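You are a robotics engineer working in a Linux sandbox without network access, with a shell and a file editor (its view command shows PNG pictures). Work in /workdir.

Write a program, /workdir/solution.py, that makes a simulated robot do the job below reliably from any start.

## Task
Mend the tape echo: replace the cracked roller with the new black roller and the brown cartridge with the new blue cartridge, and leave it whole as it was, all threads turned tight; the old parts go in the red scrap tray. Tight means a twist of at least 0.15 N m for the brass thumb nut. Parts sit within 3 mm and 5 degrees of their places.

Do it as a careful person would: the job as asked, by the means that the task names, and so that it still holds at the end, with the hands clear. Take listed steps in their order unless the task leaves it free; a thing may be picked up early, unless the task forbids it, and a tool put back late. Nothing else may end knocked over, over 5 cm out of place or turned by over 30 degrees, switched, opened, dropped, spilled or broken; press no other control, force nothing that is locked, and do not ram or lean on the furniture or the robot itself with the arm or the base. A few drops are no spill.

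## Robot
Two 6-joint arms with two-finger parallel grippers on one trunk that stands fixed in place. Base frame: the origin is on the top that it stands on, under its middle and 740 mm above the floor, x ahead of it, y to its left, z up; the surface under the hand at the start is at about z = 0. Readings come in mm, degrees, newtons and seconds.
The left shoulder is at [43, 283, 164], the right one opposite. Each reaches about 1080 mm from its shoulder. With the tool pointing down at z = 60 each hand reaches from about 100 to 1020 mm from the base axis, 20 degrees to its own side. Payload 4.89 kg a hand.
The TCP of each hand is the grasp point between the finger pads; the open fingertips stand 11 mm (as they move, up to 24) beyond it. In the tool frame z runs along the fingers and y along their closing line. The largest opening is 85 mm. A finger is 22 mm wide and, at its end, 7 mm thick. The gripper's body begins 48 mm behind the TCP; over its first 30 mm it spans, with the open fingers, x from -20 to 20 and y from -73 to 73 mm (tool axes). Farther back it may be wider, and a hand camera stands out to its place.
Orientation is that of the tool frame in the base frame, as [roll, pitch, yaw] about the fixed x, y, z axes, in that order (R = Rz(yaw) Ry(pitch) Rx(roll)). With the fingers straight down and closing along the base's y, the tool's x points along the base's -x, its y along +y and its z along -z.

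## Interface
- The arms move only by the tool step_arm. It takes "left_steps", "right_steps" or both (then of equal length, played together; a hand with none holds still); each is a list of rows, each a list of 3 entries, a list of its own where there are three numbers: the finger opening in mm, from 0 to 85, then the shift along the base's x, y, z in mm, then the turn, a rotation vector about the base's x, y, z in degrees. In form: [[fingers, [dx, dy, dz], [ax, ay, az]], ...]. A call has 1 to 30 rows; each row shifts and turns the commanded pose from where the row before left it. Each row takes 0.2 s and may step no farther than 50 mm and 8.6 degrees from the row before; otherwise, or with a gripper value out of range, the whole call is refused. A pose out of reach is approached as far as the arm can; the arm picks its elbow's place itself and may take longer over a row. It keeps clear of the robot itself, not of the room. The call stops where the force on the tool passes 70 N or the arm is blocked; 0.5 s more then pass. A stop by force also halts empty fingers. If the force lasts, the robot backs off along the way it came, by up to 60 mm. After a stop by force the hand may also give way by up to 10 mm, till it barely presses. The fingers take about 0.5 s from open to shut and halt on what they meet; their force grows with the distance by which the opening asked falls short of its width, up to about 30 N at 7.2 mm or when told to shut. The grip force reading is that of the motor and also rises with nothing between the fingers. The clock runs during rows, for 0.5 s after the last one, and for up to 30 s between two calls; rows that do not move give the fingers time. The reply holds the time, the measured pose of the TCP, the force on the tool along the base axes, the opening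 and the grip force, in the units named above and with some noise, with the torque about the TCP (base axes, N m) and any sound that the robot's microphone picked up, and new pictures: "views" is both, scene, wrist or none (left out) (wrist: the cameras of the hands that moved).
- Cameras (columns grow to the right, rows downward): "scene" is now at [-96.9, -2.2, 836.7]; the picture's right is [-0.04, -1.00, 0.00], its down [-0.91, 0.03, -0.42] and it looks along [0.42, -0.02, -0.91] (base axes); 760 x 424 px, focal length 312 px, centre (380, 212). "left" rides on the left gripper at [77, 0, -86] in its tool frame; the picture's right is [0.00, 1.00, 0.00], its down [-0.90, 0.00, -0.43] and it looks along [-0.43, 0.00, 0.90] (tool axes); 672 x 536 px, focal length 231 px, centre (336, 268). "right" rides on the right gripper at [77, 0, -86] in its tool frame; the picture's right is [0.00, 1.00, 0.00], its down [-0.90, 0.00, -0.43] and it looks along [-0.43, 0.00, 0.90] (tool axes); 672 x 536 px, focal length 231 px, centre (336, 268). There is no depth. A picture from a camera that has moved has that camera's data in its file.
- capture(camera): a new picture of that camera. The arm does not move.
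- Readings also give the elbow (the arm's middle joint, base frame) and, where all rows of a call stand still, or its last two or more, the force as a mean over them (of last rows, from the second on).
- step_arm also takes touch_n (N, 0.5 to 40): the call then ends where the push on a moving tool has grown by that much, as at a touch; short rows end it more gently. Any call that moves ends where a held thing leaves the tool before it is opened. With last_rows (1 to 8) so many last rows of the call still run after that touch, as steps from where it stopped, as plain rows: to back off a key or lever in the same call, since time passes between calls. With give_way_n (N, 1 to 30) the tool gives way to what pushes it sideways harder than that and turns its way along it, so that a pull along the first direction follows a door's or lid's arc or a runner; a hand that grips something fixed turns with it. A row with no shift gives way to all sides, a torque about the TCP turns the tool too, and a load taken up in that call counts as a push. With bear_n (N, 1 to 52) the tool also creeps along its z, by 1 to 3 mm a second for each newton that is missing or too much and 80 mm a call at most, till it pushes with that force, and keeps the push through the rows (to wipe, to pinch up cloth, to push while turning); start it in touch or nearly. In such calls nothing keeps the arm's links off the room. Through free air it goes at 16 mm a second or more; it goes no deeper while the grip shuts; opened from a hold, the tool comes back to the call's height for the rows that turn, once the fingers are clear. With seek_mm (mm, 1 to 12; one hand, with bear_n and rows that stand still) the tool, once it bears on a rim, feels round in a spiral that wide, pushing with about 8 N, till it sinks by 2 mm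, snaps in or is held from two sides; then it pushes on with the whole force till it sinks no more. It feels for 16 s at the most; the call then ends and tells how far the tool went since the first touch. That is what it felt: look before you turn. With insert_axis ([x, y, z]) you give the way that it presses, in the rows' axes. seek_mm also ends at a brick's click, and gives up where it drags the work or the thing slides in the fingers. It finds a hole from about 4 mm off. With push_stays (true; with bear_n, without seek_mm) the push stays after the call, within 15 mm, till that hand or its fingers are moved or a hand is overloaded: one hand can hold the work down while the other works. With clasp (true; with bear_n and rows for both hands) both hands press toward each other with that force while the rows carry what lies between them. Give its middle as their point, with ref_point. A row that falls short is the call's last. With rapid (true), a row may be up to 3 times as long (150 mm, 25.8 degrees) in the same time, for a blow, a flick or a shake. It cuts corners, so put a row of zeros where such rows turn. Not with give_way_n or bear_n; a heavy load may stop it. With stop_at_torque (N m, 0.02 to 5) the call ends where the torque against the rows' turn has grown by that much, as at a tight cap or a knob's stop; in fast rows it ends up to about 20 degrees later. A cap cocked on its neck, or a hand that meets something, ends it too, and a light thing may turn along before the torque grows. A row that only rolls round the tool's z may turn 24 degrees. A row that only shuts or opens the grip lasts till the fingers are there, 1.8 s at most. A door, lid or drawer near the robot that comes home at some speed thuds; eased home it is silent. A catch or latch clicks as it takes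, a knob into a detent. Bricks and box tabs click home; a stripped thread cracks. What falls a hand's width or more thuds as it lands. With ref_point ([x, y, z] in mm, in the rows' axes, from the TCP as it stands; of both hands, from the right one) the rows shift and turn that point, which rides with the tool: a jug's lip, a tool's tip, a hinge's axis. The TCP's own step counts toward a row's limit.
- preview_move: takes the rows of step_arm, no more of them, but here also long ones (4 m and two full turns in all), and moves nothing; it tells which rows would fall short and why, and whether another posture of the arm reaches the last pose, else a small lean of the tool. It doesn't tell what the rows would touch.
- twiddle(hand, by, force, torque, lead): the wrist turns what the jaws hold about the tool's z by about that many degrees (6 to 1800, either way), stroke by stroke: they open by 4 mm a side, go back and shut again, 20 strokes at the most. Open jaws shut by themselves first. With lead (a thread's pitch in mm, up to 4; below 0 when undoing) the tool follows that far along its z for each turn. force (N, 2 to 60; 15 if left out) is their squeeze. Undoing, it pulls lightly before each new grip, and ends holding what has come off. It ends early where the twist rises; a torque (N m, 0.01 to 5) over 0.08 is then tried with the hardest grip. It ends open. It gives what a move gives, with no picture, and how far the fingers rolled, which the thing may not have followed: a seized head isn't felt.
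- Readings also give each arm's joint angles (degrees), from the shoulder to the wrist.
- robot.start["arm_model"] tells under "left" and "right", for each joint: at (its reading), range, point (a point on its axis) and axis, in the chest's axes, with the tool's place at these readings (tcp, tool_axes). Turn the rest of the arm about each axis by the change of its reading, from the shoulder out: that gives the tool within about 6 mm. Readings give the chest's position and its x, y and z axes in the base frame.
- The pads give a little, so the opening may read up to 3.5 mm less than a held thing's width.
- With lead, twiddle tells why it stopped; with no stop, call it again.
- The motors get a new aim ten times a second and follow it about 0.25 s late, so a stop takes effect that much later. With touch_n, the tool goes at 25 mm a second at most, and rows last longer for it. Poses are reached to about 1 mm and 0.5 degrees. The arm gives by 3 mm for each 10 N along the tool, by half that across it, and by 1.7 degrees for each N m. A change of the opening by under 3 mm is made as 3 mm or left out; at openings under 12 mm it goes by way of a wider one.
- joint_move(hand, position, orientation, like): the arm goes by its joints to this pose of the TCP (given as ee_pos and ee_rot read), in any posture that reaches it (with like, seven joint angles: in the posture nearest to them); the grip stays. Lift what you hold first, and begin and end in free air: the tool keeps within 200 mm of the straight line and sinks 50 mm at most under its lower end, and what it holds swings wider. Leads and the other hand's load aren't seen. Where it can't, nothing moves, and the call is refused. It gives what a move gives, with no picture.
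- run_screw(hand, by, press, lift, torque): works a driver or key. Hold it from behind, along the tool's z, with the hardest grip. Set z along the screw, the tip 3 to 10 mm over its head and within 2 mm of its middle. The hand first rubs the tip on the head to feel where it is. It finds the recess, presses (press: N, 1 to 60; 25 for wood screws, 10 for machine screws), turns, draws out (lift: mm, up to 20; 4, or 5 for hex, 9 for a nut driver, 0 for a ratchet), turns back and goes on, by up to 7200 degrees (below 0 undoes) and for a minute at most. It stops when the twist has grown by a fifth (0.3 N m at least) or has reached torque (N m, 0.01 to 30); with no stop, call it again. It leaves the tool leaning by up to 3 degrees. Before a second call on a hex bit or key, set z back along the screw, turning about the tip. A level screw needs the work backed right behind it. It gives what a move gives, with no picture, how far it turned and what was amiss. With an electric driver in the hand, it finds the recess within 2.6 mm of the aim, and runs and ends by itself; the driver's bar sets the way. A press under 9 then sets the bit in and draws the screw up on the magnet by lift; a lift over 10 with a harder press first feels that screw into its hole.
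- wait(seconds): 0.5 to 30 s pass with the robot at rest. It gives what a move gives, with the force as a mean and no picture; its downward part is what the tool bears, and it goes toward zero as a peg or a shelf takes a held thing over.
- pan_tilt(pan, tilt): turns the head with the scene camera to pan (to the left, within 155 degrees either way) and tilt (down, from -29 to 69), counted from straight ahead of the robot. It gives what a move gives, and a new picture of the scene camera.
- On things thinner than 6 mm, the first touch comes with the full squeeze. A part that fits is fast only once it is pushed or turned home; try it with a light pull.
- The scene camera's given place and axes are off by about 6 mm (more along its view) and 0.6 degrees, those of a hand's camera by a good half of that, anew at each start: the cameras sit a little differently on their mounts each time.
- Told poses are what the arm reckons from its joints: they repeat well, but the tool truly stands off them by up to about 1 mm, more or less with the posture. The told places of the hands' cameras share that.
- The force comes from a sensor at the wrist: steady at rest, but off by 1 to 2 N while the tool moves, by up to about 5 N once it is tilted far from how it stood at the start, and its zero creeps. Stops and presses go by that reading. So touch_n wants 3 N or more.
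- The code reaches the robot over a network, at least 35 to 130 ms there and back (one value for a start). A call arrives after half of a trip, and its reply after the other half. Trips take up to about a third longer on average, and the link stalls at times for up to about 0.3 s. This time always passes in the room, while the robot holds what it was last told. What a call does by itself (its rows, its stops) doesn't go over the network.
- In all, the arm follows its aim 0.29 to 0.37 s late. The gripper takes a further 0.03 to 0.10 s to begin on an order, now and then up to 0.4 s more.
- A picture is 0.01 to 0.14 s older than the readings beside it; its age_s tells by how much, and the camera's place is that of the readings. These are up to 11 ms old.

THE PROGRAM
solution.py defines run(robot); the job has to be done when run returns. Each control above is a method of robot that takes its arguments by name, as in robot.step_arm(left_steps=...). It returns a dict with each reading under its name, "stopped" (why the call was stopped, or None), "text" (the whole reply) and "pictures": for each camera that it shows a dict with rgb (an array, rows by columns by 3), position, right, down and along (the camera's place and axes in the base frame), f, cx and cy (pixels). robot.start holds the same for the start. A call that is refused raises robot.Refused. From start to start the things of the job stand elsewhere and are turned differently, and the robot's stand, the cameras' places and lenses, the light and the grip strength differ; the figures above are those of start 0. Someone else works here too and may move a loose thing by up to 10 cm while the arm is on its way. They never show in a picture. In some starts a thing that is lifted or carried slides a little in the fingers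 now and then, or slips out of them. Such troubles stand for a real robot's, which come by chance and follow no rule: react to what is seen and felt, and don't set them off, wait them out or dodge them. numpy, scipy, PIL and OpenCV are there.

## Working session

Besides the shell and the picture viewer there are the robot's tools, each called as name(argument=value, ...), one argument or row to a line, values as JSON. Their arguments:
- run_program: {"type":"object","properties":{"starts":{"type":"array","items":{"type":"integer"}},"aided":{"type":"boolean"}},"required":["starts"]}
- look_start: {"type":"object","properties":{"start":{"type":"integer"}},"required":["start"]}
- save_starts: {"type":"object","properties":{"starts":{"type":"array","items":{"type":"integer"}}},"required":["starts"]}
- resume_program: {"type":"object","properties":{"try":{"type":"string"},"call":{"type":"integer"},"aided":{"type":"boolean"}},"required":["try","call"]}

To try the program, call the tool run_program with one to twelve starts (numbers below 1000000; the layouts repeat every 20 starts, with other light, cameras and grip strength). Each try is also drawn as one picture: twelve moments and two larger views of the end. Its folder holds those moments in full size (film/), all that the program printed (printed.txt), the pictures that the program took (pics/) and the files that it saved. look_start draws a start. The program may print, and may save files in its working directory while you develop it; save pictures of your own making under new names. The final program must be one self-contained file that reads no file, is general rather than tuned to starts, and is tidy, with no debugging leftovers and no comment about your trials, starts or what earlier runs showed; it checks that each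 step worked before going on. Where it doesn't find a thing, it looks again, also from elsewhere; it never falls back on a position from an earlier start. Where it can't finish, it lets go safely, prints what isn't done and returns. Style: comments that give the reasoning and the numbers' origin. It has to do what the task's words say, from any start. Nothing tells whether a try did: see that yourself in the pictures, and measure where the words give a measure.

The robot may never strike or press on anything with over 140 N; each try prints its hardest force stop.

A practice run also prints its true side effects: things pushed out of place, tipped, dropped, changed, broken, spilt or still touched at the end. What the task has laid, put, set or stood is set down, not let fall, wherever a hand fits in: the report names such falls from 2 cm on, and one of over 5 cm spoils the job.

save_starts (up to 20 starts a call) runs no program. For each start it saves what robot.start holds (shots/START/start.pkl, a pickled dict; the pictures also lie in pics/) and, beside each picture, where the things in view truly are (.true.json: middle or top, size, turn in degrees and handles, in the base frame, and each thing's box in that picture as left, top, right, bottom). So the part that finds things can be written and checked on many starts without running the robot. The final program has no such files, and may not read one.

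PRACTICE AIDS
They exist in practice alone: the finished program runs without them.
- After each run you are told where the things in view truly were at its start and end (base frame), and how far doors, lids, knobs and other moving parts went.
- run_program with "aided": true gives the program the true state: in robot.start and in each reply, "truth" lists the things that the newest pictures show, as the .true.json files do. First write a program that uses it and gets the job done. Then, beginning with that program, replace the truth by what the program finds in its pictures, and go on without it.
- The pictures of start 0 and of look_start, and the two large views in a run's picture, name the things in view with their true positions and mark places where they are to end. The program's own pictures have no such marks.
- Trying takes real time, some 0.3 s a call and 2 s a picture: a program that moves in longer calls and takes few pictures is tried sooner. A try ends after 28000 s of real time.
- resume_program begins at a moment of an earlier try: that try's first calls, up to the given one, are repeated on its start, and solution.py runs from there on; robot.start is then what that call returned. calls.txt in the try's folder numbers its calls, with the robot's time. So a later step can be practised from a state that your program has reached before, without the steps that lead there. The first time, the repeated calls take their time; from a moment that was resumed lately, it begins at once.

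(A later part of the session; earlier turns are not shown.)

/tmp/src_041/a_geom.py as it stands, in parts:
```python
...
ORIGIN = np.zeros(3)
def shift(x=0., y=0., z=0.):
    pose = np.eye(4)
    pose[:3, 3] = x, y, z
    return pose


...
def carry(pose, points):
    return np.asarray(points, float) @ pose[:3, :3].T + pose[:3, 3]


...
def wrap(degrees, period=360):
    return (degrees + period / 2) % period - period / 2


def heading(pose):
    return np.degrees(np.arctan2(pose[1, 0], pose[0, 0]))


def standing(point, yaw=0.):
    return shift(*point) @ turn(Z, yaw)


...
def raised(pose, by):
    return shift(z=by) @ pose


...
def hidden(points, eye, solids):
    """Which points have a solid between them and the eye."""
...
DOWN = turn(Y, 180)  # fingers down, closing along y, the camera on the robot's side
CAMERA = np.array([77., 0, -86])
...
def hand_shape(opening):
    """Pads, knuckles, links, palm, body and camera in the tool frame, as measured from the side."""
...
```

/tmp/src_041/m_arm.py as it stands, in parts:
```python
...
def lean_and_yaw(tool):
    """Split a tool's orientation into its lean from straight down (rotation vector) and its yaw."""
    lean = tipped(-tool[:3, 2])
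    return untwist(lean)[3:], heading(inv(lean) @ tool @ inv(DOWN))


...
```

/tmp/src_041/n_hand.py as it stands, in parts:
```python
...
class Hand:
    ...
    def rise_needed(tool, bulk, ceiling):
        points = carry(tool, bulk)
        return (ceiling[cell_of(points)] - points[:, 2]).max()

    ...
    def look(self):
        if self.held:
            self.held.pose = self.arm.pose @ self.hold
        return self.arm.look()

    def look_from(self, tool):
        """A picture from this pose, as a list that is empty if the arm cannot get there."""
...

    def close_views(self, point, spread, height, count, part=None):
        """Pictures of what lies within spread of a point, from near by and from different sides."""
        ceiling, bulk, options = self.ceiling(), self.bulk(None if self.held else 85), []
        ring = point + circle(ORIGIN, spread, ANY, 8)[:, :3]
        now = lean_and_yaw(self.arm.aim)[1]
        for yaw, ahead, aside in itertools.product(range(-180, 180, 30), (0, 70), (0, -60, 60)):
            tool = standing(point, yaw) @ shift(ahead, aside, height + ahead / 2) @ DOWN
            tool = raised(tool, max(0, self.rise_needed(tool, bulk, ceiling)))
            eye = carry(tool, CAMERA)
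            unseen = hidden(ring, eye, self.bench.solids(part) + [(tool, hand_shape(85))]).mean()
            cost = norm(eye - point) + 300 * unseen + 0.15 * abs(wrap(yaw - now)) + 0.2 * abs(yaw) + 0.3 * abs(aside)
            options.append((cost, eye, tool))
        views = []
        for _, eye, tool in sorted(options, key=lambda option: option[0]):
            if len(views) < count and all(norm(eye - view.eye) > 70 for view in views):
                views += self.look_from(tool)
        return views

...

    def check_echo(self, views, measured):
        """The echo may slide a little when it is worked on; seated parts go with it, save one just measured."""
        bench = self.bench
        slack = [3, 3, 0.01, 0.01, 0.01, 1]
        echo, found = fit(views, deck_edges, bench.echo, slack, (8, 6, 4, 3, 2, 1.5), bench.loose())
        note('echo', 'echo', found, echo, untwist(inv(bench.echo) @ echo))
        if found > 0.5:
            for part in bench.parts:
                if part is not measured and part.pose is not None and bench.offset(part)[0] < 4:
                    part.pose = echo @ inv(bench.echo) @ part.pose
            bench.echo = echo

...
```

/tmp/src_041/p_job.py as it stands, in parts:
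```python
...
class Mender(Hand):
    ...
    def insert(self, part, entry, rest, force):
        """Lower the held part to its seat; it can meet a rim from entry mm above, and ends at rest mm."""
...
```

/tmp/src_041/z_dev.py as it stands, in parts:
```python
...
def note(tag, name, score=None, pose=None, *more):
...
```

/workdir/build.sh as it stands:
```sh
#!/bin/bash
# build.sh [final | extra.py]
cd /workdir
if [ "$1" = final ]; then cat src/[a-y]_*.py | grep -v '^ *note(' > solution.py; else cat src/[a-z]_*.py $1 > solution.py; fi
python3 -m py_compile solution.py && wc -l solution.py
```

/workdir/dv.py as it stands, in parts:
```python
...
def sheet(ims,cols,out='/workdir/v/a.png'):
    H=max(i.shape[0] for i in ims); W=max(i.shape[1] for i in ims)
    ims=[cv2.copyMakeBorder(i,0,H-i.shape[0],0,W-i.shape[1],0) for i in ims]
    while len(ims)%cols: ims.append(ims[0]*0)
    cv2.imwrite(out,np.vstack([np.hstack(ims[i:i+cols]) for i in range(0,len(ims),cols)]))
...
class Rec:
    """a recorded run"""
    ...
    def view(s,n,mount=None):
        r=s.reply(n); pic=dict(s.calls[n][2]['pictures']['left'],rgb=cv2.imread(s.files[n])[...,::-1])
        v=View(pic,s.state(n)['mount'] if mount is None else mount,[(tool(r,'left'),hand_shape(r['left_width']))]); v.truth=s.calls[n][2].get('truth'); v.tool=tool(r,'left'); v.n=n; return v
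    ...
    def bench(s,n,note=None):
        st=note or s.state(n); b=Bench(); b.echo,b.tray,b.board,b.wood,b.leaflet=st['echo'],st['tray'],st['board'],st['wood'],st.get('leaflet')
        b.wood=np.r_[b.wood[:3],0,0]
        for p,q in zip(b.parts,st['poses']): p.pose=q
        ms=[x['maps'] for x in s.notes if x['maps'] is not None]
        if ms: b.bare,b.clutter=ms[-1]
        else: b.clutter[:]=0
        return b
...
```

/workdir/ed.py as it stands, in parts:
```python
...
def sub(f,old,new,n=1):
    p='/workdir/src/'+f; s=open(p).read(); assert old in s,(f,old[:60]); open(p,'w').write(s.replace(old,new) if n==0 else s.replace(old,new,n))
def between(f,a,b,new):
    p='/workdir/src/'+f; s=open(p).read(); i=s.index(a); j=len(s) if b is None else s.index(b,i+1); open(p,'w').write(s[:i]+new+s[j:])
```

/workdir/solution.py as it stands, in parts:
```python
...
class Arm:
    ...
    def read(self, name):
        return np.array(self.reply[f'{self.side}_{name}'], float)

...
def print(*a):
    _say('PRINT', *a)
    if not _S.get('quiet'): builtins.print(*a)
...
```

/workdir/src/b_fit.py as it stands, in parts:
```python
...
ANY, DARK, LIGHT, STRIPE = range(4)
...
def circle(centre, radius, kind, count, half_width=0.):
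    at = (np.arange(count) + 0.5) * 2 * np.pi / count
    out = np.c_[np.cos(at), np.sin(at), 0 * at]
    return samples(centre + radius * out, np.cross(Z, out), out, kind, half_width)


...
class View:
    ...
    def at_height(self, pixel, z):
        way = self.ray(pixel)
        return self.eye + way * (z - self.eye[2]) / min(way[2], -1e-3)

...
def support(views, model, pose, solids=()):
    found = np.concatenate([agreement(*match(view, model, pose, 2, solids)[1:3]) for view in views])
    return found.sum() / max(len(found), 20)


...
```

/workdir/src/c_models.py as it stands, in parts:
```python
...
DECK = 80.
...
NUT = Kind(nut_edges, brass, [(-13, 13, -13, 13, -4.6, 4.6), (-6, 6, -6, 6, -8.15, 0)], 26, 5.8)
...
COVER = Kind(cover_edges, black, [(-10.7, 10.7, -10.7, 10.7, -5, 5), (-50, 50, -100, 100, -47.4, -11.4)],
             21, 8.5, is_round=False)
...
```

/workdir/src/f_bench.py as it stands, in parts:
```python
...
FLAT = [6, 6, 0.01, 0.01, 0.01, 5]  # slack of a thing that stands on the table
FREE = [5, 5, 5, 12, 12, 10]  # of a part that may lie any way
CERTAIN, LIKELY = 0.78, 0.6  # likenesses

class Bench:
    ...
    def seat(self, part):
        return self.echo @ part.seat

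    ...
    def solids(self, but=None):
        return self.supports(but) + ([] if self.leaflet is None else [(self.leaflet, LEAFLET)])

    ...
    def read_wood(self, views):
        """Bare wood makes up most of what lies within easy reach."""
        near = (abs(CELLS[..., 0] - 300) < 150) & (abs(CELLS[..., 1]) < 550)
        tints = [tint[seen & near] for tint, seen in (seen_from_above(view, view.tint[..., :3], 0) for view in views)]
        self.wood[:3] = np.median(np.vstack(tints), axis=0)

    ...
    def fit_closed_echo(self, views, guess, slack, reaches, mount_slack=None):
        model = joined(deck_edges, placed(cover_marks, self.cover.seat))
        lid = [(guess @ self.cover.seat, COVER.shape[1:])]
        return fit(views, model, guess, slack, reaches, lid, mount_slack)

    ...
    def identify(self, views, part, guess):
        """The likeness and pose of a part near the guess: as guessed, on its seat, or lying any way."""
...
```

View /workdir/v/a.png

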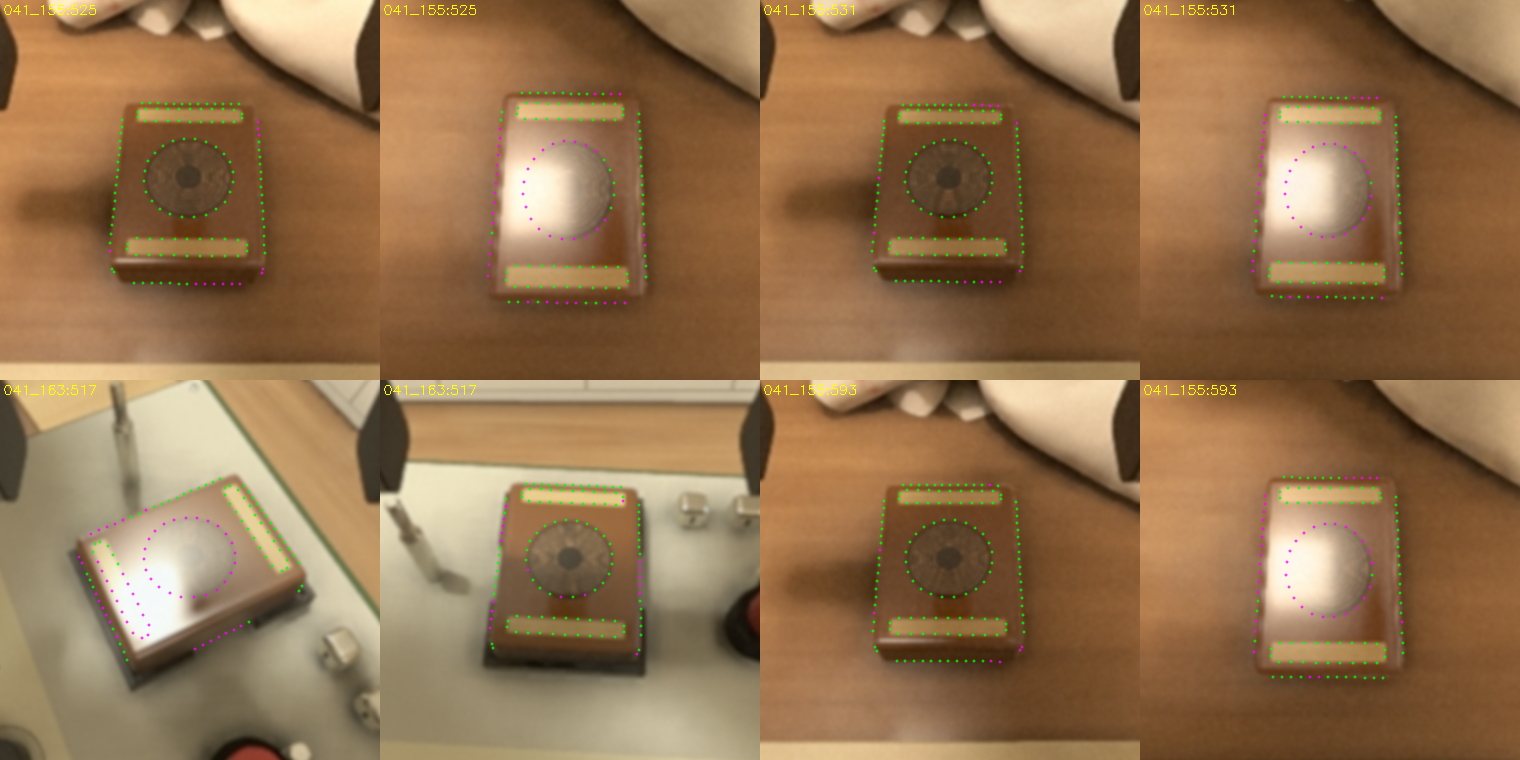

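```bash
cd /workdir; cat > /tmp/e.py <<'E'
import sys; sys.path.insert(0,'/workdir')
from ed import *
between('n_hand.py','    def close_views(','    def check_echo(','''    def close_views(self, point, spread, height, count, part=None, shunned=()):
        """Pictures of what lies within spread of a point, from near by and from different sides.

        If there is a choice, the camera keeps away from the shunned places.
        """
        ceiling, bulk, options = self.ceiling(), self.bulk(None if self.held else 85), []
        ring = point + circle(ORIGIN, spread, ANY, 8)[:, :3]
        now = lean_and_yaw(self.arm.aim)[1]
        for yaw, ahead, aside in itertools.product(range(-180, 180, 30), (0, 70), (0, -60, 60)):
            tool = standing(point, yaw) @ shift(ahead, aside, height + ahead / 2) @ DOWN
            tool = raised(tool, max(0, self.rise_needed(tool, bulk, ceiling)))
            eye = carry(tool, CAMERA)
            unseen = hidden(ring, eye, self.bench.solids(part) + [(tool, hand_shape(85))]).mean()
            cost = norm(eye - point) + 300 * unseen + 0.15 * abs(wrap(yaw - now)) + 0.2 * abs(yaw) + 0.3 * abs(aside)
            options.append((cost + 80 * any(norm(eye - place) < 70 for place in shunned), eye, tool))
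        views = []
        for _, eye, tool in sorted(options, key=lambda option: option[0]):
            if len(views) < count and all(norm(eye - view.eye) > 70 for view in views):
                views += self.look_from(tool)
        return views

    def inspect(self, part, guess):
        """Look closely for a part round the guess. Returns whether its pose is now known.

        A find that is doubtful, or far from the middle of the pictures, has to stand a second look.
        Glare moves with the camera, so the poorer picture is then taken from elsewhere.
        """
        kind, shunned = part.kind, []
        for again in range(3):
            height = (90 if kind is COVER else 65) + 12 * (again % 2)
            views = self.close_views(guess[:3, 3], kind.width / 2, height, 2, part, shunned)
            if len(views) < 2:
                return False
            likeness, pose = self.bench.identify(views, part, guess)
            note('inspect', part.name, likeness, pose)
            if likeness < FAINT:
                return False
            off = norm(pose[:3, 3] - guess[:3, 3])
            if (likeness > CERTAIN and off < 30) or (likeness > LIKELY and again and off < 3):
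                part.pose = pose
                if pose[2, 3] > DECK:
                    self.check_echo(views, part)
                return True
            if off < 30:
                shunned.append(min(views, key=lambda view: support([view], kind.edges, pose)).eye)
            guess = pose
        return False

''')
sub('f_bench.py',"CERTAIN, LIKELY = 0.78, 0.6  # likenesses","CERTAIN, LIKELY, FAINT = 0.78, 0.6, 0.45  # likenesses")
E
python3 /tmp/e.py; ./build.sh drop.py; rm -rf /tmp/src_042; cp -r src /tmp/src_042; cat lg.sh sb.sh chk.py
```

```text
2091 solution.py
#!/bin/bash
# lg.sh run [from to]: compact log
sed -e 's/stopped in row \([0-9]*\) (left hand): /R\1 /' -e 's/the force on the tool changed by as much as was asked.*/TOUCH/' -e 's/\[-\?1\(80\.0\|79\.[0-9]\), -\?0\.[0-9], \([-0-9.]*\)\]/y\2/' -e 's/, /,/g' -e 's/preview left hand would fall short: row [0-9,]* (row/pv/' -e 's/; short by.*//' -e 's/  */ /g' -e 's/ tilt 0.0//' /workdir/runs/$1/log.txt | awk -v a=${2:-0} -v b=${3:-99999} '{n=($1=="*")?$2:$1; if(n+0>0) c=n+0; p=($2=="pv"); if(c>=a&&c<=b&&!(p&&q)) print; q=p}' | cut -c1-170
#!/bin/bash
# sb.sh run before after: log round each setback
for n in $(awk '/^PRINT (Trying|Stopped)/{print c} {n=($1=="*")?$2:$1; if(n+0>0)c=n+0}' runs/$1/log.txt); do echo "== $1 @$n"; ./lg.sh $1 $((n-${2:-8})) $((n+${3:-10})) | grep -v " pv\| echo echo\| w 8[45]\.[0-9] $" | cut -c1-150; done
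"""chk.py runs...: last true state of each part, against the echo"""
exec(open('/workdir/dv.py').read())
for run in sys.argv[1:]:
    run=os.path.basename(run.rstrip('/')); R=Rec(run); last={}; ev=[]
    for n,c in enumerate(R.calls):
        r=c[2]
        if c[0]=='capture' and r.get('truth') and tr(r['truth'],'green tape'):
            E=echo_true(r['truth'])
            for t in r['truth']:
                if 'centre' in t:
                    q=carry(inv(E),t['centre']); k=t['name']+('' if 'nut' not in t['name'] else 'L' if q[1]>0 else 'R'); last[k]=(q,t.get('tilt'),wrap(t.get('yaw',0)+90-heading(E),180))
        if 'text' in r and c[0]!='capture':
            ev+=[l[7:] for l in r['text'].split('\n') if l.startswith('heard')]
            if c[0]=='twiddle': ev.append('%s%s'%(c[1]['torque'],'+' if 'rose to the torque asked' in r['text'] else '-'))
    s=''
    for key,seat in (('black roller',(11,-38,90)),('roller cap',(11,-38,102.5)),('blue cart',(28,32,90)),('head cover',(28,0,107)),('nutL',(28,85,122)),('nutR',(28,-85,122))):
        v=[x for k,x in last.items() if key in k]
        s+=' %s %s'%(key.split()[-1][:4],'?' if not v else '%.1f/%.0f/t%s'%(norm((v[0][0]-seat)[:2]),v[0][0][2]-seat[2],v[0][1]))
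    print(run[9:],s,'|',*ev)
```

run_program(
  starts=[167,172,155,173,174,175],
  aided=true,
)

```text
start 167: the program ran to its end; ended at 1210 s after 767 calls; force stops 0; side effects: none; picture: runs/042_start167/film.png
truly, at the start (base frame, mm): green tape echo middle [266.0, -68.0, 65.0], turned -95.0 degrees; new black roller middle [366.0, 185.0, 15.0], turned -91.0 degrees; blue cartridge middle [422.0, 255.0, 18.0], turned -59.0 degrees; cream head cover middle [294.0, -70.0, 107.0], turned -95.0 degrees; brass thumb nut middle [302.0, 14.0, 122.0], turned -95.0 degrees; brass thumb nut middle [287.0, -155.0, 122.0], turned -95.0 degrees; scrap tray top [400.0, -330.0, 4.0], turned -79.0 degrees; tape echo leaflet middle [630.0, -77.0, 133.0], turned -90.0 degrees; green t-shirt middle [616.0, -447.0, 34.0], its own corners (two of the hem, then the upper outer ends) [[547.0, -447.0, 2.0], [604.0, -447.0, 1.0], [645.0, -541.0, 1.0], [557.0, -365.0, 5.0]], the middle of its top edge [707.0, -452.0, 2.0], 21% lying open; red scrap tray middle [400.0, -330.0, 13.0], turned -79.0 degrees; spares board middle [415.0, 186.0, 4.0], turned -93.0 degrees; napkin middle [632.0, 312.0, 18.0], its own corners [[656.0, 421.0, 1.0], [612.0, 339.0, 2.0], [596.0, 180.0, 1.0], [684.0, 289.0, 1.0]], 26% lying open
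truly, at the end (base frame, mm): green tape echo middle [266.0, -68.0, 65.0], turned -95.0 degrees; cream head cover middle [294.0, -71.0, 107.0], turned -95.0 degrees; brass thumb nut middle [301.0, 14.0, 122.0], turned -95.0 degrees; brass thumb nut middle [287.0, -155.0, 122.0], turned -41.0 degrees; cracked roller middle [392.0, -292.0, 11.0], turned -90.0 degrees; brown cartridge middle [400.0, -356.0, 14.0], turned -90.0 degrees; scrap tray top [400.0, -330.0, 4.0], turned -79.0 degrees
4 drops; ['The tape echo is mended, and the old parts are in the tray.'] 4 retries

start 172: the program ran to its end; ended at 1390 s after 928 calls; force stops 0; side effects: none; picture: runs/042_start172/film.png
truly, at the start (base frame, mm): green tape echo middle [189.0, 35.0, 65.0], turned -77.0 degrees; new black roller middle [216.0, 283.0, 15.0], turned 73.0 degrees; blue cartridge middle [243.0, 352.0, 16.0], turned 75.0 degrees; cream head cover middle [216.0, 42.0, 107.0], turned -77.0 degrees; brass thumb nut middle [197.0, 125.0, 122.0], turned -77.0 degrees; brass thumb nut middle [235.0, -41.0, 122.0], turned -77.0 degrees; scrap tray top [226.0, -229.0, 4.0], turned -108.0 degrees; tape echo leaflet middle [430.0, 30.0, 133.0], turned -90.0 degrees; napkin middle [432.0, 412.0, 18.0], its own corners [[456.0, 521.0, 1.0], [412.0, 439.0, 2.0], [396.0, 280.0, 1.0], [484.0, 389.0, 1.0]], 26% lying open; green t-shirt middle [416.0, -347.0, 34.0], its own corners (two of the hem, then the upper outer ends) [[347.0, -347.0, 2.0], [404.0, -347.0, 1.0], [444.0, -441.0, 1.0], [357.0, -265.0, 5.0]], the middle of its top edge [507.0, -353.0, 2.0], 21% lying open
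truly, at the end (base frame, mm): green tape echo middle [189.0, 35.0, 65.0], turned -77.0 degrees; cream head cover middle [216.0, 41.0, 107.0], turned -77.0 degrees; brass thumb nut middle [197.0, 125.0, 122.0], turned -35.0 degrees; brass thumb nut middle [235.0, -41.0, 122.0], turned -45.0 degrees; cracked roller middle [224.0, -188.0, 11.0], turned -75.0 degrees; brown cartridge middle [216.0, -252.0, 14.0], turned -90.0 degrees; scrap tray top [226.0, -229.0, 4.0], turned -108.0 degrees; tape echo leaflet middle [430.0, 30.0, 133.0], turned -90.0 degrees
6 drops; ['The tape echo is mended, and the old parts are in the tray.'] 7 retries

start 155: the program ran to its end; ended at 1232 s after 781 calls; force stops 0; side effects: none; picture: runs/042_start155/film.png
truly, at the start (base frame, mm): green tape echo middle [235.0, -26.0, 65.0], turned -101.0 degrees; new black roller middle [368.0, 160.0, 15.0], turned -45.0 degrees; blue cartridge middle [343.0, 253.0, 18.0], turned -54.0 degrees; cream head cover middle [262.0, -31.0, 107.0], turned -101.0 degrees; brass thumb nut middle [278.0, 53.0, 122.0], turned -101.0 degrees; brass thumb nut middle [247.0, -115.0, 122.0], turned -101.0 degrees; scrap tray top [347.0, -279.0, 4.0], turned -103.0 degrees; tape echo leaflet middle [580.0, -20.0, 133.0], turned -90.0 degrees; green t-shirt middle [566.0, -397.0, 34.0], its own corners (two of the hem, then the upper outer ends) [[497.0, -397.0, 2.0], [554.0, -397.0, 1.0], [595.0, -491.0, 1.0], [507.0, -315.0, 5.0]], the middle of its top edge [657.0, -402.0, 2.0], 21% lying open; spares board middle [377.0, 226.0, 4.0], turned -90.0 degrees; napkin middle [582.0, 362.0, 18.0], its own corners [[606.0, 471.0, 1.0], [562.0, 389.0, 2.0], [546.0, 230.0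, 1.0], [634.0, 339.0, 1.0]], 26% lying open; red scrap tray middle [347.0, -279.0, 13.0], turned -103.0 degrees
truly, at the end (base frame, mm): green tape echo middle [235.0, -26.0, 65.0], turned -101.0 degrees; cream head cover middle [263.0, -30.0, 107.0], turned -100.0 degrees; brass thumb nut middle [278.0, 53.0, 122.0], turned 18.0 degrees; brass thumb nut middle [246.0, -114.0, 122.0], turned -36.0 degrees; cracked roller middle [344.0, -236.0, 11.0], turned -134.0 degrees; brown cartridge middle [345.0, -300.0, 14.0], turned -105.0 degrees; scrap tray top [347.0, -279.0, 4.0], turned -103.0 degrees
6 drops; ['The tape echo is mended, and the old parts are in the tray.'] 7 retries

start 173: the program ran to its end; ended at 1216 s after 837 calls; force stops 0; side effects: none; picture: runs/042_start173/film.png
truly, at the start (base frame, mm): green tape echo middle [199.0, -3.0, 65.0], turned -87.0 degrees; new black roller middle [254.0, 168.0, 15.0], turned -36.0 degrees; blue cartridge middle [356.0, 171.0, 17.0], turned 103.0 degrees; cream head cover middle [227.0, -1.0, 107.0], turned -87.0 degrees; brass thumb nut middle [223.0, 84.0, 122.0], turned -87.0 degrees; brass thumb nut middle [231.0, -86.0, 122.0], turned -87.0 degrees; scrap tray top [343.0, -252.0, 4.0], turned -87.0 degrees; napkin middle [532.0, 362.0, 18.0], its own corners [[556.0, 471.0, 1.0], [512.0, 389.0, 2.0], [496.0, 230.0, 1.0], [584.0, 339.0, 1.0]], 26% lying open; tape echo leaflet middle [536.0, -46.0, 133.0], turned -91.0 degrees; green t-shirt middle [516.0, -397.0, 34.0], its own corners (two of the hem, then the upper outer ends) [[447.0, -397.0, 2.0], [504.0, -397.0, 1.0], [544.0, -491.0, 1.0], [457.0, -315.0, 5.0]], the middle of its top edge [607.0, -403.0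, 2.0], 21% lying open; spares board middle [300.0, 230.0, 4.0], turned -90.0 degrees; red scrap tray middle [343.0, -252.0, 13.0], turned -87.0 degrees
truly, at the end (base frame, mm): green tape echo middle [199.0, -2.0, 65.0], turned -87.0 degrees; cream head cover middle [226.0, 0.0, 107.0], turned -87.0 degrees; brass thumb nut middle [223.0, 84.0, 122.0], turned 0.0 degrees; brass thumb nut middle [231.0, -86.0, 122.0], turned 103.0 degrees; cracked roller middle [344.0, -212.0, 11.0], turned -89.0 degrees; brown cartridge middle [336.0, -277.0, 14.0], turned -90.0 degrees; scrap tray top [343.0, -252.0, 4.0], turned -87.0 degrees
6 drops; ['The tape echo is mended, and the old parts are in the tray.'] 6 retries

start 174: the program ran to its end; ended at 1352 s after 891 calls; force stops 0; side effects: none; picture: runs/042_start174/film.png
truly, at the start (base frame, mm): green tape echo middle [249.0, -13.0, 65.0], turned -95.0 degrees; new black roller middle [250.0, 185.0, 15.0], turned -90.0 degrees; blue cartridge middle [202.0, 284.0, 18.0], turned 34.0 degrees; cream head cover middle [277.0, -15.0, 107.0], turned -95.0 degrees; brass thumb nut middle [285.0, 69.0, 122.0], turned -95.0 degrees; brass thumb nut middle [269.0, -100.0, 122.0], turned -95.0 degrees; scrap tray top [254.0, -271.0, 4.0], turned -92.0 degrees; tape echo leaflet middle [480.0, -20.0, 133.0], turned -90.0 degrees; green t-shirt middle [466.0, -397.0, 34.0], its own corners (two of the hem, then the upper outer ends) [[397.0, -397.0, 2.0], [454.0, -397.0, 1.0], [494.0, -491.0, 1.0], [407.0, -315.0, 5.0]], the middle of its top edge [557.0, -403.0, 2.0], 21% lying open; napkin middle [482.0, 362.0, 18.0], its own corners [[506.0, 471.0, 1.0], [462.0, 389.0, 2.0],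 [446.0, 230.0, 1.0], [534.0, 339.0, 1.0]], 26% lying open; red scrap tray middle [254.0, -271.0, 13.0], turned -92.0 degrees
truly, at the end (base frame, mm): green tape echo middle [249.0, -12.0, 65.0], turned -95.0 degrees; cream head cover middle [277.0, -14.0, 107.0], turned -95.0 degrees; brass thumb nut middle [285.0, 70.0, 122.0], turned -32.0 degrees; brass thumb nut middle [269.0, -100.0, 122.0], turned 31.0 degrees; cracked roller middle [240.0, -228.0, 11.0], turned -125.0 degrees; brown cartridge middle [255.0, -284.0, 14.0], turned -90.0 degrees; scrap tray top [254.0, -271.0, 4.0], turned -92.0 degrees; tape echo leaflet middle [480.0, -20.0, 133.0], turned -90.0 degrees
6 drops; ['The tape echo is mended, and the old parts are in the tray.'] 6 retries

start 175: the program ran to its end; ended at 1261 s after 825 calls; force stops 0; side effects: none; picture: runs/042_start175/film.png
truly, at the start (base frame, mm): green tape echo middle [235.0, -26.0, 65.0], turned -101.0 degrees; new black roller middle [368.0, 160.0, 15.0], turned -45.0 degrees; blue cartridge middle [344.0, 253.0, 18.0], turned -54.0 degrees; cream head cover middle [262.0, -31.0, 107.0], turned -101.0 degrees; brass thumb nut middle [278.0, 52.0, 122.0], turned -101.0 degrees; brass thumb nut middle [247.0, -115.0, 122.0], turned -101.0 degrees; scrap tray top [347.0, -279.0, 4.0], turned -103.0 degrees; tape echo leaflet middle [580.0, -20.0, 133.0], turned -90.0 degrees; green t-shirt middle [566.0, -397.0, 34.0], its own corners (two of the hem, then the upper outer ends) [[497.0, -397.0, 2.0], [554.0, -397.0, 1.0], [594.0, -491.0, 1.0], [507.0, -315.0, 5.0]], the middle of its top edge [657.0, -403.0, 2.0], 21% lying open; spares board middle [377.0, 226.0, 4.0],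 turned -91.0 degrees
truly, at the end (base frame, mm): green tape echo middle [235.0, -26.0, 65.0], turned -101.0 degrees; cream head cover middle [262.0, -30.0, 107.0], turned -101.0 degrees; brass thumb nut middle [278.0, 53.0, 122.0], turned 33.0 degrees; brass thumb nut middle [246.0, -114.0, 122.0], turned -30.0 degrees; cracked roller middle [360.0, -237.0, 11.0], turned -62.0 degrees; brown cartridge middle [343.0, -292.0, 14.0], turned -90.0 degrees; scrap tray top [347.0, -279.0, 4.0], turned -103.0 degrees
6 drops; ['The tape echo is mended, and the old parts are in the tray.'] 6 retries
```

```bash
cd /workdir; python3 chk.py runs/042_* | cut -c1-230; grep -h "^PRINT Trying" runs/042_*/log.txt | grep -v DROP | sort | uniq -c; ./build.sh final; grep -n "note(\|traceback\|_S\[\|truth\|pickle\|open(" solution.py; awk 'length>120' solution.py | wc -l
cat > /tmp/lint.py <<'E'
import ast,re,collections,builtins
src=open('/workdir/solution.py').read(); t=ast.parse(src)
used=collections.Counter()
for n in ast.walk(t):
    if isinstance(n,ast.Name) and isinstance(n.ctx,ast.Load): used[n.id]+=1
    if isinstance(n,ast.Attribute) and isinstance(n.ctx,ast.Load): used[n.attr]+=1
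defined=set()
for n in ast.walk(t):
    if isinstance(n,(ast.FunctionDef,ast.ClassDef)):
        defined.add(n.name)
        if not used[n.name] and n.name not in('run','__init__'): print('unused def',n.name)
    if isinstance(n,ast.Name) and isinstance(n.ctx,ast.Store):
        defined.add(n.id)
        if not used[n.id] and n.id!='_': print('unused name',n.id,n.lineno)
    if isinstance(n,ast.Attribute) and isinstance(n.ctx,ast.Store) and not used[n.attr]: print('unused attr',n.attr)
    if isinstance(n,ast.arg): defined.add(n.arg)
    if isinstance(n,ast.ExceptHandler) and n.name: defined.add(n.name)
    if isinstance(n,(ast.Import,ast.ImportFrom)):
        for a in n.names:
            defined.add(a.asname or a.name)
            if not used[a.asname or a.name]: print('unused import',a.name)
for n in ast.walk(t):
    if isinstance(n,ast.Name) and isinstance(n.ctx,ast.Load) and n.id not in defined and not hasattr(builtins,n.id): print('undefined',n.id,n.lineno)
    if isinstance(n,ast.FunctionDef):
        loads={m.id for m in ast.walk(n) if isinstance(m,ast.Name) and isinstance(m.ctx,ast.Load)}
        for m in ast.walk(n):
            if isinstance(m,ast.Name) and isinstance(m.ctx,ast.Store) and m.id not in loads and m.id!='_': print('unused local',n.name,m.id)
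        for a in n.args.args:
            if a.arg not in loads and a.arg not in('self','red','yellow','light','shade','odd'): print('unused arg',n.name,a.arg)
E
python3 /tmp/lint.py; head -20 solution.py
```

```text
155  roll 0.6/-0/t180 cap 0.6/-1/t0 cart 1.1/-0/t0 cove 1.4/-0/t0 nutL 1.1/-0/t0 nutR 0.8/-0/t0 | pop thud snap 0.22+ 0.35+ 0.22+ 0.35+
167  roll 0.4/-0/t0 cap 0.4/-1/t0 cart 0.5/-0/t0 cove 0.6/-0/t0 nutL 0.4/-0/t0 nutR 0.5/-0/t0 | pop thud snap 0.22+ 0.35+ 0.22+ 0.35+
172  roll 0.6/0/t0 cap 0.6/-0/t0 cart 0.5/0/t0 cove 0.4/0/t0 nutL 0.9/0/t0 nutR 0.7/0/t0 | pop thud snap 0.22+ 0.35+ 0.22+ 0.35+
173  roll 1.2/0/t0 cap 0.4/-0/t0 cart 0.5/0/t0 cove 1.1/0/t0 nutL 0.6/0/t0 nutR 0.7/0/t0 | thud pop snap thud 0.22+ 0.35+ 0.22+ 0.35+
174  roll 0.4/-0/t0 cap 0.9/-1/t0 cart 0.5/-0/t0 cove 0.5/-0/t0 nutL 0.7/-0/t0 nutR 1.0/-0/t0 | thud pop snap 0.22+ 0.35+ 0.22+ 0.35+
175  roll 0.6/-0/t0 cap 0.7/-1/t0 cart 1.1/-0/t0 cove 1.4/-0/t0 nutL 1.1/-0/t0 nutR 0.8/-0/t0 | pop snap 0.22+ 0.35+ 0.22+ 0.35+
      1 PRINT Trying again: the red cap has moved.
      1 PRINT Trying again: the tape echo does not match its pictures.
1997 solution.py
0
unused arg board_edges eye
unused arg leaflet_edges eye
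import contextlib
import functools
import itertools

import cv2
import numpy as np
from numpy.linalg import inv, norm
from scipy.spatial.transform import Rotation


# ---------------------------------------------------------------------------------------------
# Frames and boxes. A pose is a 4 x 4 matrix in mm; a solid is (pose, [[low corner, high corner]]).
# ---------------------------------------------------------------------------------------------

X, Y, Z = np.eye(3)
ORIGIN = np.zeros(3)


def shift(x=0., y=0., z=0.):
    pose = np.eye(4)
```

```bash
cd /workdir; r=$(grep -l "does not match" runs/042_*/log.txt); echo $r; grep -n "calibrate\|PRINT" $r | head -5; r=$(dirname $r); ./lg.sh $(basename $r) 0 75 | head -70; grep -h calibrate runs/04[012]_*/log.txt runs/03[6-9]_*/log.txt | awk '{print $5}' | sort -n | tr '\n' ' '
```

```text
runs/042_start155/log.txt
9:  * 13 calibrate echo 0.00 [1115.   439.5    0. ] tilt 0.0 yaw 1.0 | err [880.  465.5   0. ] t0 y-101.0 [0. 0. 0. 0. 0. 0.]
10:PRINT Trying again: the tape echo does not match its pictures.
21:  * 42 calibrate echo 0.92 [234.4 -25.4  -0.6] tilt 0.0 yaw -10.7 | err [-0.6  0.6 -0.6] t0 y-101.0 [-3.36 -2.07  7.42  0.3   0.04 -0.12]
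82:PRINT Trying again: DROP.
177:PRINT Trying again: DROP.
1 t2 step 4 [502.0,-361.6,470.0] y180.0 F [0.2,-0.3,-0.2] w 85.1 
2 t3 step 5 [546.9,126.0,469.7] y-180.0 F [0.2,0.0,-0.5] w 85.1 
3 t10 step 30 [23.7,-914.2,470.2] y78.3 F [0.2,-0.3,0.3] w 85.1 
4 t14 step 15 [-366.4,-718.5,469.8] y27.7 F [0.7,-0.2,-0.1] w 85.1 
 * 4 done stow the idle arm 
6 t17 step 10 [429.7,399.5,500.3] y-180.0 F [0.4,-0.2,0.0] w 85.1 
9 t20 step 10 [429.5,119.5,499.9] y-180.0 F [-0.4,0.2,0.0] w 85.1 
12 t23 step 10 [350.4,-100.7,490.2] y130.3 F [0.5,-0.5,0.0] w 85.1 
 * 13 calibrate echo 0.00 [1115. 439.5 0. ] yaw 1.0 | err [880. 465.5 0. ] t0 y-101.0 [0. 0. 0. 0. 0. 0.]
PRINT Trying again: the tape echo does not match its pictures.
15 t53 step 3 [350.2,-100.0,519.7] y130.3 F [0.1,-0.2,-0.3] w 85.1 
17 t57 step 15 [429.7,400.4,499.8] y180.0 F [0.3,-0.4,-0.5] w 85.1 
20 t60 step 9 [429.9,119.4,499.8] y180.0 F [0.1,-0.4,0.1] w 85.1 
23 t63 step 10 [350.0,-100.3,489.9] y130.0 F [0.1,0.1,-0.3] w 85.1 
26 t89 step 12 [235.8,-58.9,214.7] y79.4 F [0.3,-0.7,0.0] w 85.1 
29 t93 step 14 [281.0,-36.9,240.2] y169.2 F [-0.5,-0.4,-0.4] w 85.1 
32 t95 step 6 [222.2,-25.9,204.9] [179.9,20.1,169.2] F [-0.1,-0.6,-0.6] w 85.1 
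35 t97 step 8 [300.4,-40.8,205.3] [-179.7,-20.1,169.2] F [-0.4,-0.3,1.0] w 85.1 
38 t99 step 5 [251.6,-31.1,185.2] y169.3 F [0.5,-0.6,-0.1] w 85.1 
41 t103 step 14 [247.3,-0.0,215.1] y-100.6 F [0.3,-0.6,-0.4] w 85.1 
 * 42 calibrate echo 0.92 [234.4 -25.4 -0.6] yaw -10.7 | err [-0.6 0.6 -0.6] t0 y-101.0 [-3.36 -2.07 7.42 0.3 0.04 -0.12]
44 t118 step 12 [340.8,252.1,86.7] y-179.9 F [-0.3,-0.3,0.0] w 85.1 
47 t121 step 10 [340.9,252.0,86.5] y-120.1 F [-0.4,-0.8,-0.3] w 85.1 
 * 48 inspect blue cartridge 0.90 [343.2 253.4 17.3] yaw -144.3 | err [ 0.2 0.4 -0.7] t0 y-54.0
50 t132 step 19 [492.9,-311.5,103.0] y180.0 F [0.2,-0.4,-0.7] w 85.1 
53 t136 step 13 [493.0,-311.5,103.3] y-120.0 F [-0.2,0.0,-0.2] w 85.1 
 * 54 inspect new roller 0.22 [ 494. -305.2 13.2] tilt 47.1 yaw -164.2 | err [ 126. -465.2 -1.8] t0 y-45.0
56 t154 step 19 [316.8,228.0,81.5] y-179.9 F [-0.2,-0.4,0.1] w 85.1 
59 t157 step 10 [317.0,228.5,81.3] y-120.1 F [-0.3,-0.7,-0.2] w 85.1 
 * 60 inspect new roller 0.93 [366.9 160.3 14.3] yaw 0.0 | err [-1.1 0.3 -0.7] t0 y-45.0
62 t160 step 7 [367.1,160.0,91.0] y-149.8 F [-0.2,0.3,0.7] w 85.1 
65 t163 step 10 [367.0,160.1,90.9] y-90.1 F [-0.2,-0.5,-0.8] w 85.1 
 * 66 inspect new roller 0.96 [367.3 160.1 14.2] yaw -0.0 | err [-0.7 0.1 -0.8] t0 y-45.0
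 * 66 done find the things 
68 t168 step 14 [277.7,53.0,188.8] y-180.0 F [0.3,-0.3,-0.7] w 85.1 
71 t171 step 10 [277.9,53.0,188.5] y-120.2 F [-0.1,0.5,0.2] w 85.1 
 * 72 inspect left thumb nut 0.85 [277.7 53. 123.5] yaw -10.7 | err [-0.3 0. -0.1] t0 y-101.0
 * 72 echo echo 0.91 [234.4 -25.3 -0.6] yaw -10.7 | err [-0.6 0.7 -0.6] t0 y-101.0 [0.03 0.14 0. 0. 0. 0. ]
74 t178 step 30 [278.2,52.7,183.5] y10.7 F [-0.2,-1.1,0.0] w 38.4 
75 t180 step 7 [278.3,52.7,182.3] y-21.0 F [0.2,0.0,0.7] w 38.4 
0.00 0.00 0.00 0.84 0.85 0.89 0.90 0.90 0.90 0.90 0.91 0.91 0.91 0.92 0.92 0.92 0.92 0.92 0.92 0.92 0.92 0.92 0.92 0.93 0.93 0.93 0.93 0.93 0.93 0.93 0.93 0.93 0.93 0.93 0.93 0.93 0.93 0.94 0.94 0.94 0.94 0.94 0.94 0.94 0.94 0.94 0.94 0.94 0.94 0.94 0.94 0.94 0.94 0.94 0.94 0.94 0.95 0.95 0.95 
```

```bash
cd /workdir; cat > fe.py <<'E'
from dv import *
def cands(b,views):
    out=[]; left,right=(n.seat[:3,3] for n in b.nuts)
    for k,view in enumerate(views):
        spots=[view.at_height(s,left[2]) for s in b.spots(view,brass,NUT.width)]
        for a,c in itertools.permutations(spots,2):
            if abs(norm(a-c)-norm(left-right))<12:
                yaw=np.degrees(np.arctan2(*(a-c)[1::-1]))-90
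                guess=standing((a+c)/2,yaw)@shift(*-(left+right)/2)
                pose,found=b.fit_closed_echo([view],guess,FLAT,(5,4,3,2,2)); out.append((found,k,pose))
    return sorted(out,key=lambda x:-x[0])
if __name__=='__main__':
  for run in sys.argv[1:]:
    R=Rec(run); V=[R.view(i,np.eye(4)) for i in R.caps[:3]]; b=Bench(); b.read_wood(V); E=[x['echo'] for x in R.notes if x['tag']=='calibrate'][-1]
    C=cands(b,V); good=[c for c in C if norm((c[2]-E)[:2,3])<25 and abs(wrap(heading(c[2])-heading(E)))<15]; bad=[c for c in C if not any(c is g for g in good)]
    print(run,len(C),'true',[(round(float(c[0]),2),c[1]) for c in good[:4]],'false',[(round(float(c[0]),2),c[1],c[2][:2,3].round().tolist()) for c in bad[:2]])
E
python3 fe.py $(ls runs | grep -E '^0(38|39|40|41|42)_')
python3 - <<'E'
import sys; sys.path.insert(0,'/workdir')
from dv import *
R=Rec('042_start155'); V=[R.view(i,np.eye(4)) for i in R.caps[:3]]; b=Bench(); b.read_wood(V); ims=[]
for v in V:
    im=v.rgb[...,::-1].astype('u1').copy()
    for s in b.spots(v,brass,NUT.width): cv2.circle(im,tuple(s.astype(int).tolist()),8,(255,0,255),1)
    ims.append(im[::-1,::-1].copy())
sheet(ims,3)
E
```

```text
038_start153 548 true [(0.85, 1), (0.84, 0), (0.82, 2)] false [(0.66, 1, [1146.0, -50.0]), (0.45, 2, [255.0, -0.0])]
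038_start154 452 true [(0.85, 0), (0.84, 1), (0.81, 2)] false [(0.48, 2, [306.0, -10.0]), (0.47, 1, [299.0, -14.0])]
038_start155 798 true [(0.67, 0), (0.65, 1)] false [(0.43, 1, [1116.0, 293.0]), (0.39, 1, [1143.0, -86.0])]
038_start156 22 true [(0.85, 1), (0.81, 0)] false [(0.44, 1, [237.0, 48.0]), (0.4, 0, [236.0, 45.0])]
038_start157 216 true [(0.74, 0), (0.72, 2), (0.71, 1)] false [(0.41, 1, [284.0, 89.0]), (0.4, 0, [283.0, 89.0])]
038_start158 758 true [(0.87, 1), (0.86, 0), (0.78, 2)] false [(0.45, 1, [248.0, -51.0]), (0.43, 2, [252.0, -49.0])]
038_start159 372 true [(0.84, 0), (0.83, 1)] false [(0.46, 1, [297.0, -67.0]), (0.41, 0, [296.0, -66.0])]
038_start160 382 true [(0.79, 0), (0.77, 1), (0.72, 2)] false [(0.61, 1, [1025.0, 852.0]), (0.44, 1, [315.0, 9.0])]
039_start155 774 true [(0.66, 0), (0.65, 1)] false [(0.94, 1, [1116.0, 441.0]), (0.39, 1, [289.0, -34.0])]
039_start157 240 true [(0.74, 0), (0.72, 1)] false [(0.41, 1, [284.0, 89.0]), (0.4, 0, [283.0, 88.0])]
039_start160 366 true [(0.8, 0), (0.76, 1), (0.71, 2)] false [(0.43, 1, [315.0, 9.0]), (0.41, 2, [312.0, 10.0])]
039_start161 956 true [(0.82, 0), (0.82, 2), (0.8, 1)] false [(0.45, 2, [325.0, -73.0]), (0.45, 1, [325.0, -71.0])]
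039_start162 50 true [(0.83, 1), (0.8, 2), (0.79, 0)] false [(0.44, 1, [312.0, 27.0]), (0.44, 2, [315.0, 23.0])]
039_start163 142 true [(0.71, 1), (0.7, 2), (0.7, 0)] false [(0.45, 2, [341.0, 29.0]), (0.39, 1, [339.0, 27.0])]
039_start164 500 true [(0.71, 1), (0.68, 2), (0.64, 0)] false [(0.4, 1, [257.0, -24.0]), (0.38, 2, [258.0, -18.0])]
039_start165 204 true [(0.88, 1)] false [(0.45, 1, [291.0, -73.0]), (0.29, 1, [1013.0, -162.0])]
040_start155 798 true [(0.67, 0), (0.65, 1)] false [(0.43, 1, [1116.0, 293.0]), (0.39, 1, [1143.0, -86.0])]
040_start161 888 true [(0.83, 0), (0.83, 2), (0.8, 1)] false [(0.48, 2, [325.0, -73.0]), (0.45, 1, [325.0, -71.0])]
040_start162 56 true [(0.82, 1), (0.81, 2), (0.78, 0)] false [(0.44, 2, [315.0, 22.0]), (0.44, 1, [312.0, 27.0])]
040_start163 138 true [(0.71, 1), (0.7, 2), (0.7, 0)] false [(0.45, 2, [341.0, 29.0]), (0.39, 1, [339.0, 27.0])]
040_start166 1392 true [(0.96, 1), (0.82, 2)] false [(0.58, 1, [1148.0, -64.0]), (0.45, 2, [237.0, -82.0])]
040_start167 336 true [(0.77, 1), (0.76, 0)] false [(0.44, 1, [324.0, -67.0]), (0.39, 0, [325.0, -62.0])]
040_start168 782 true [(0.68, 1), (0.67, 0)] false [(0.62, 2, [542.0, -777.0]), (0.37, 2, [539.0, -731.0])]
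040_start169 454 true [(0.86, 1), (0.85, 0)] false [(0.44, 1, [294.0, -53.0]), (0.4, 1, [1151.0, -73.0])]
041_start155 712 true [(0.68, 0), (0.65, 1)] false [(0.97, 1, [1115.0, 440.0]), (0.38, 1, [288.0, -35.0])]
041_start161 988 true [(0.81, 0), (0.81, 2), (0.8, 1)] false [(0.48, 2, [325.0, -74.0]), (0.45, 1, [326.0, -70.0])]
041_start162 42 true [(0.83, 1), (0.81, 2), (0.79, 0)] false [(0.44, 2, [315.0, 23.0]), (0.44, 1, [313.0, 27.0])]
041_start163 176 true [(0.72, 1), (0.7, 2), (0.7, 0)] false [(0.45, 2, [340.0, 29.0]), (0.39, 1, [339.0, 26.0])]
041_start167 362 true [(0.77, 0), (0.77, 1)] false [(0.44, 1, [324.0, -67.0]), (0.39, 0, [325.0, -63.0])]
041_start170 112 true [(0.95, 1), (0.83, 2)] false [(0.47, 1, [228.0, -71.0]), (0.44, 2, [230.0, -67.0])]
041_start171 224 true [(0.78, 1), (0.69, 0), (0.69, 2)] false [(0.43, 1, [232.0, 52.0]), (0.4, 2, [233.0, 51.0])]
041_start172 36 true [(0.85, 0), (0.83, 1)] false [(0.47, 1, [247.0, 44.0]), (0.43, 0, [245.0, 44.0])]
042_start155 810 true [(0.66, 0), (0.65, 1)] false [(0.97, 1, [1115.0, 440.0]), (0.45, 1, [1144.0, -70.0])]
042_start167 368 true [(0.77, 1), (0.76, 0)] false [(0.44, 1, [324.0, -67.0]), (0.39, 0, [325.0, -63.0])]
042_start172 40 true [(0.84, 0), (0.83, 1)] false [(0.47, 1, [247.0, 44.0]), (0.43, 0, [245.0, 44.0])]
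042_start173 318 true [(0.74, 1), (0.69, 0)] false [(0.42, 1, [245.0, 1.0]), (0.4, 0, [243.0, -2.0])]
042_start174 246 true [(0.82, 0), (0.81, 1), (0.8, 2)] false [(0.5, 1, [308.0, -20.0]), (0.48, 2, [304.0, -22.0])]
042_start175 632 true [(0.86, 0), (0.86, 1), (0.81, 2)] false [(0.45, 2, [292.0, -42.0]), (0.44, 1, [297.0, -37.0])]
```

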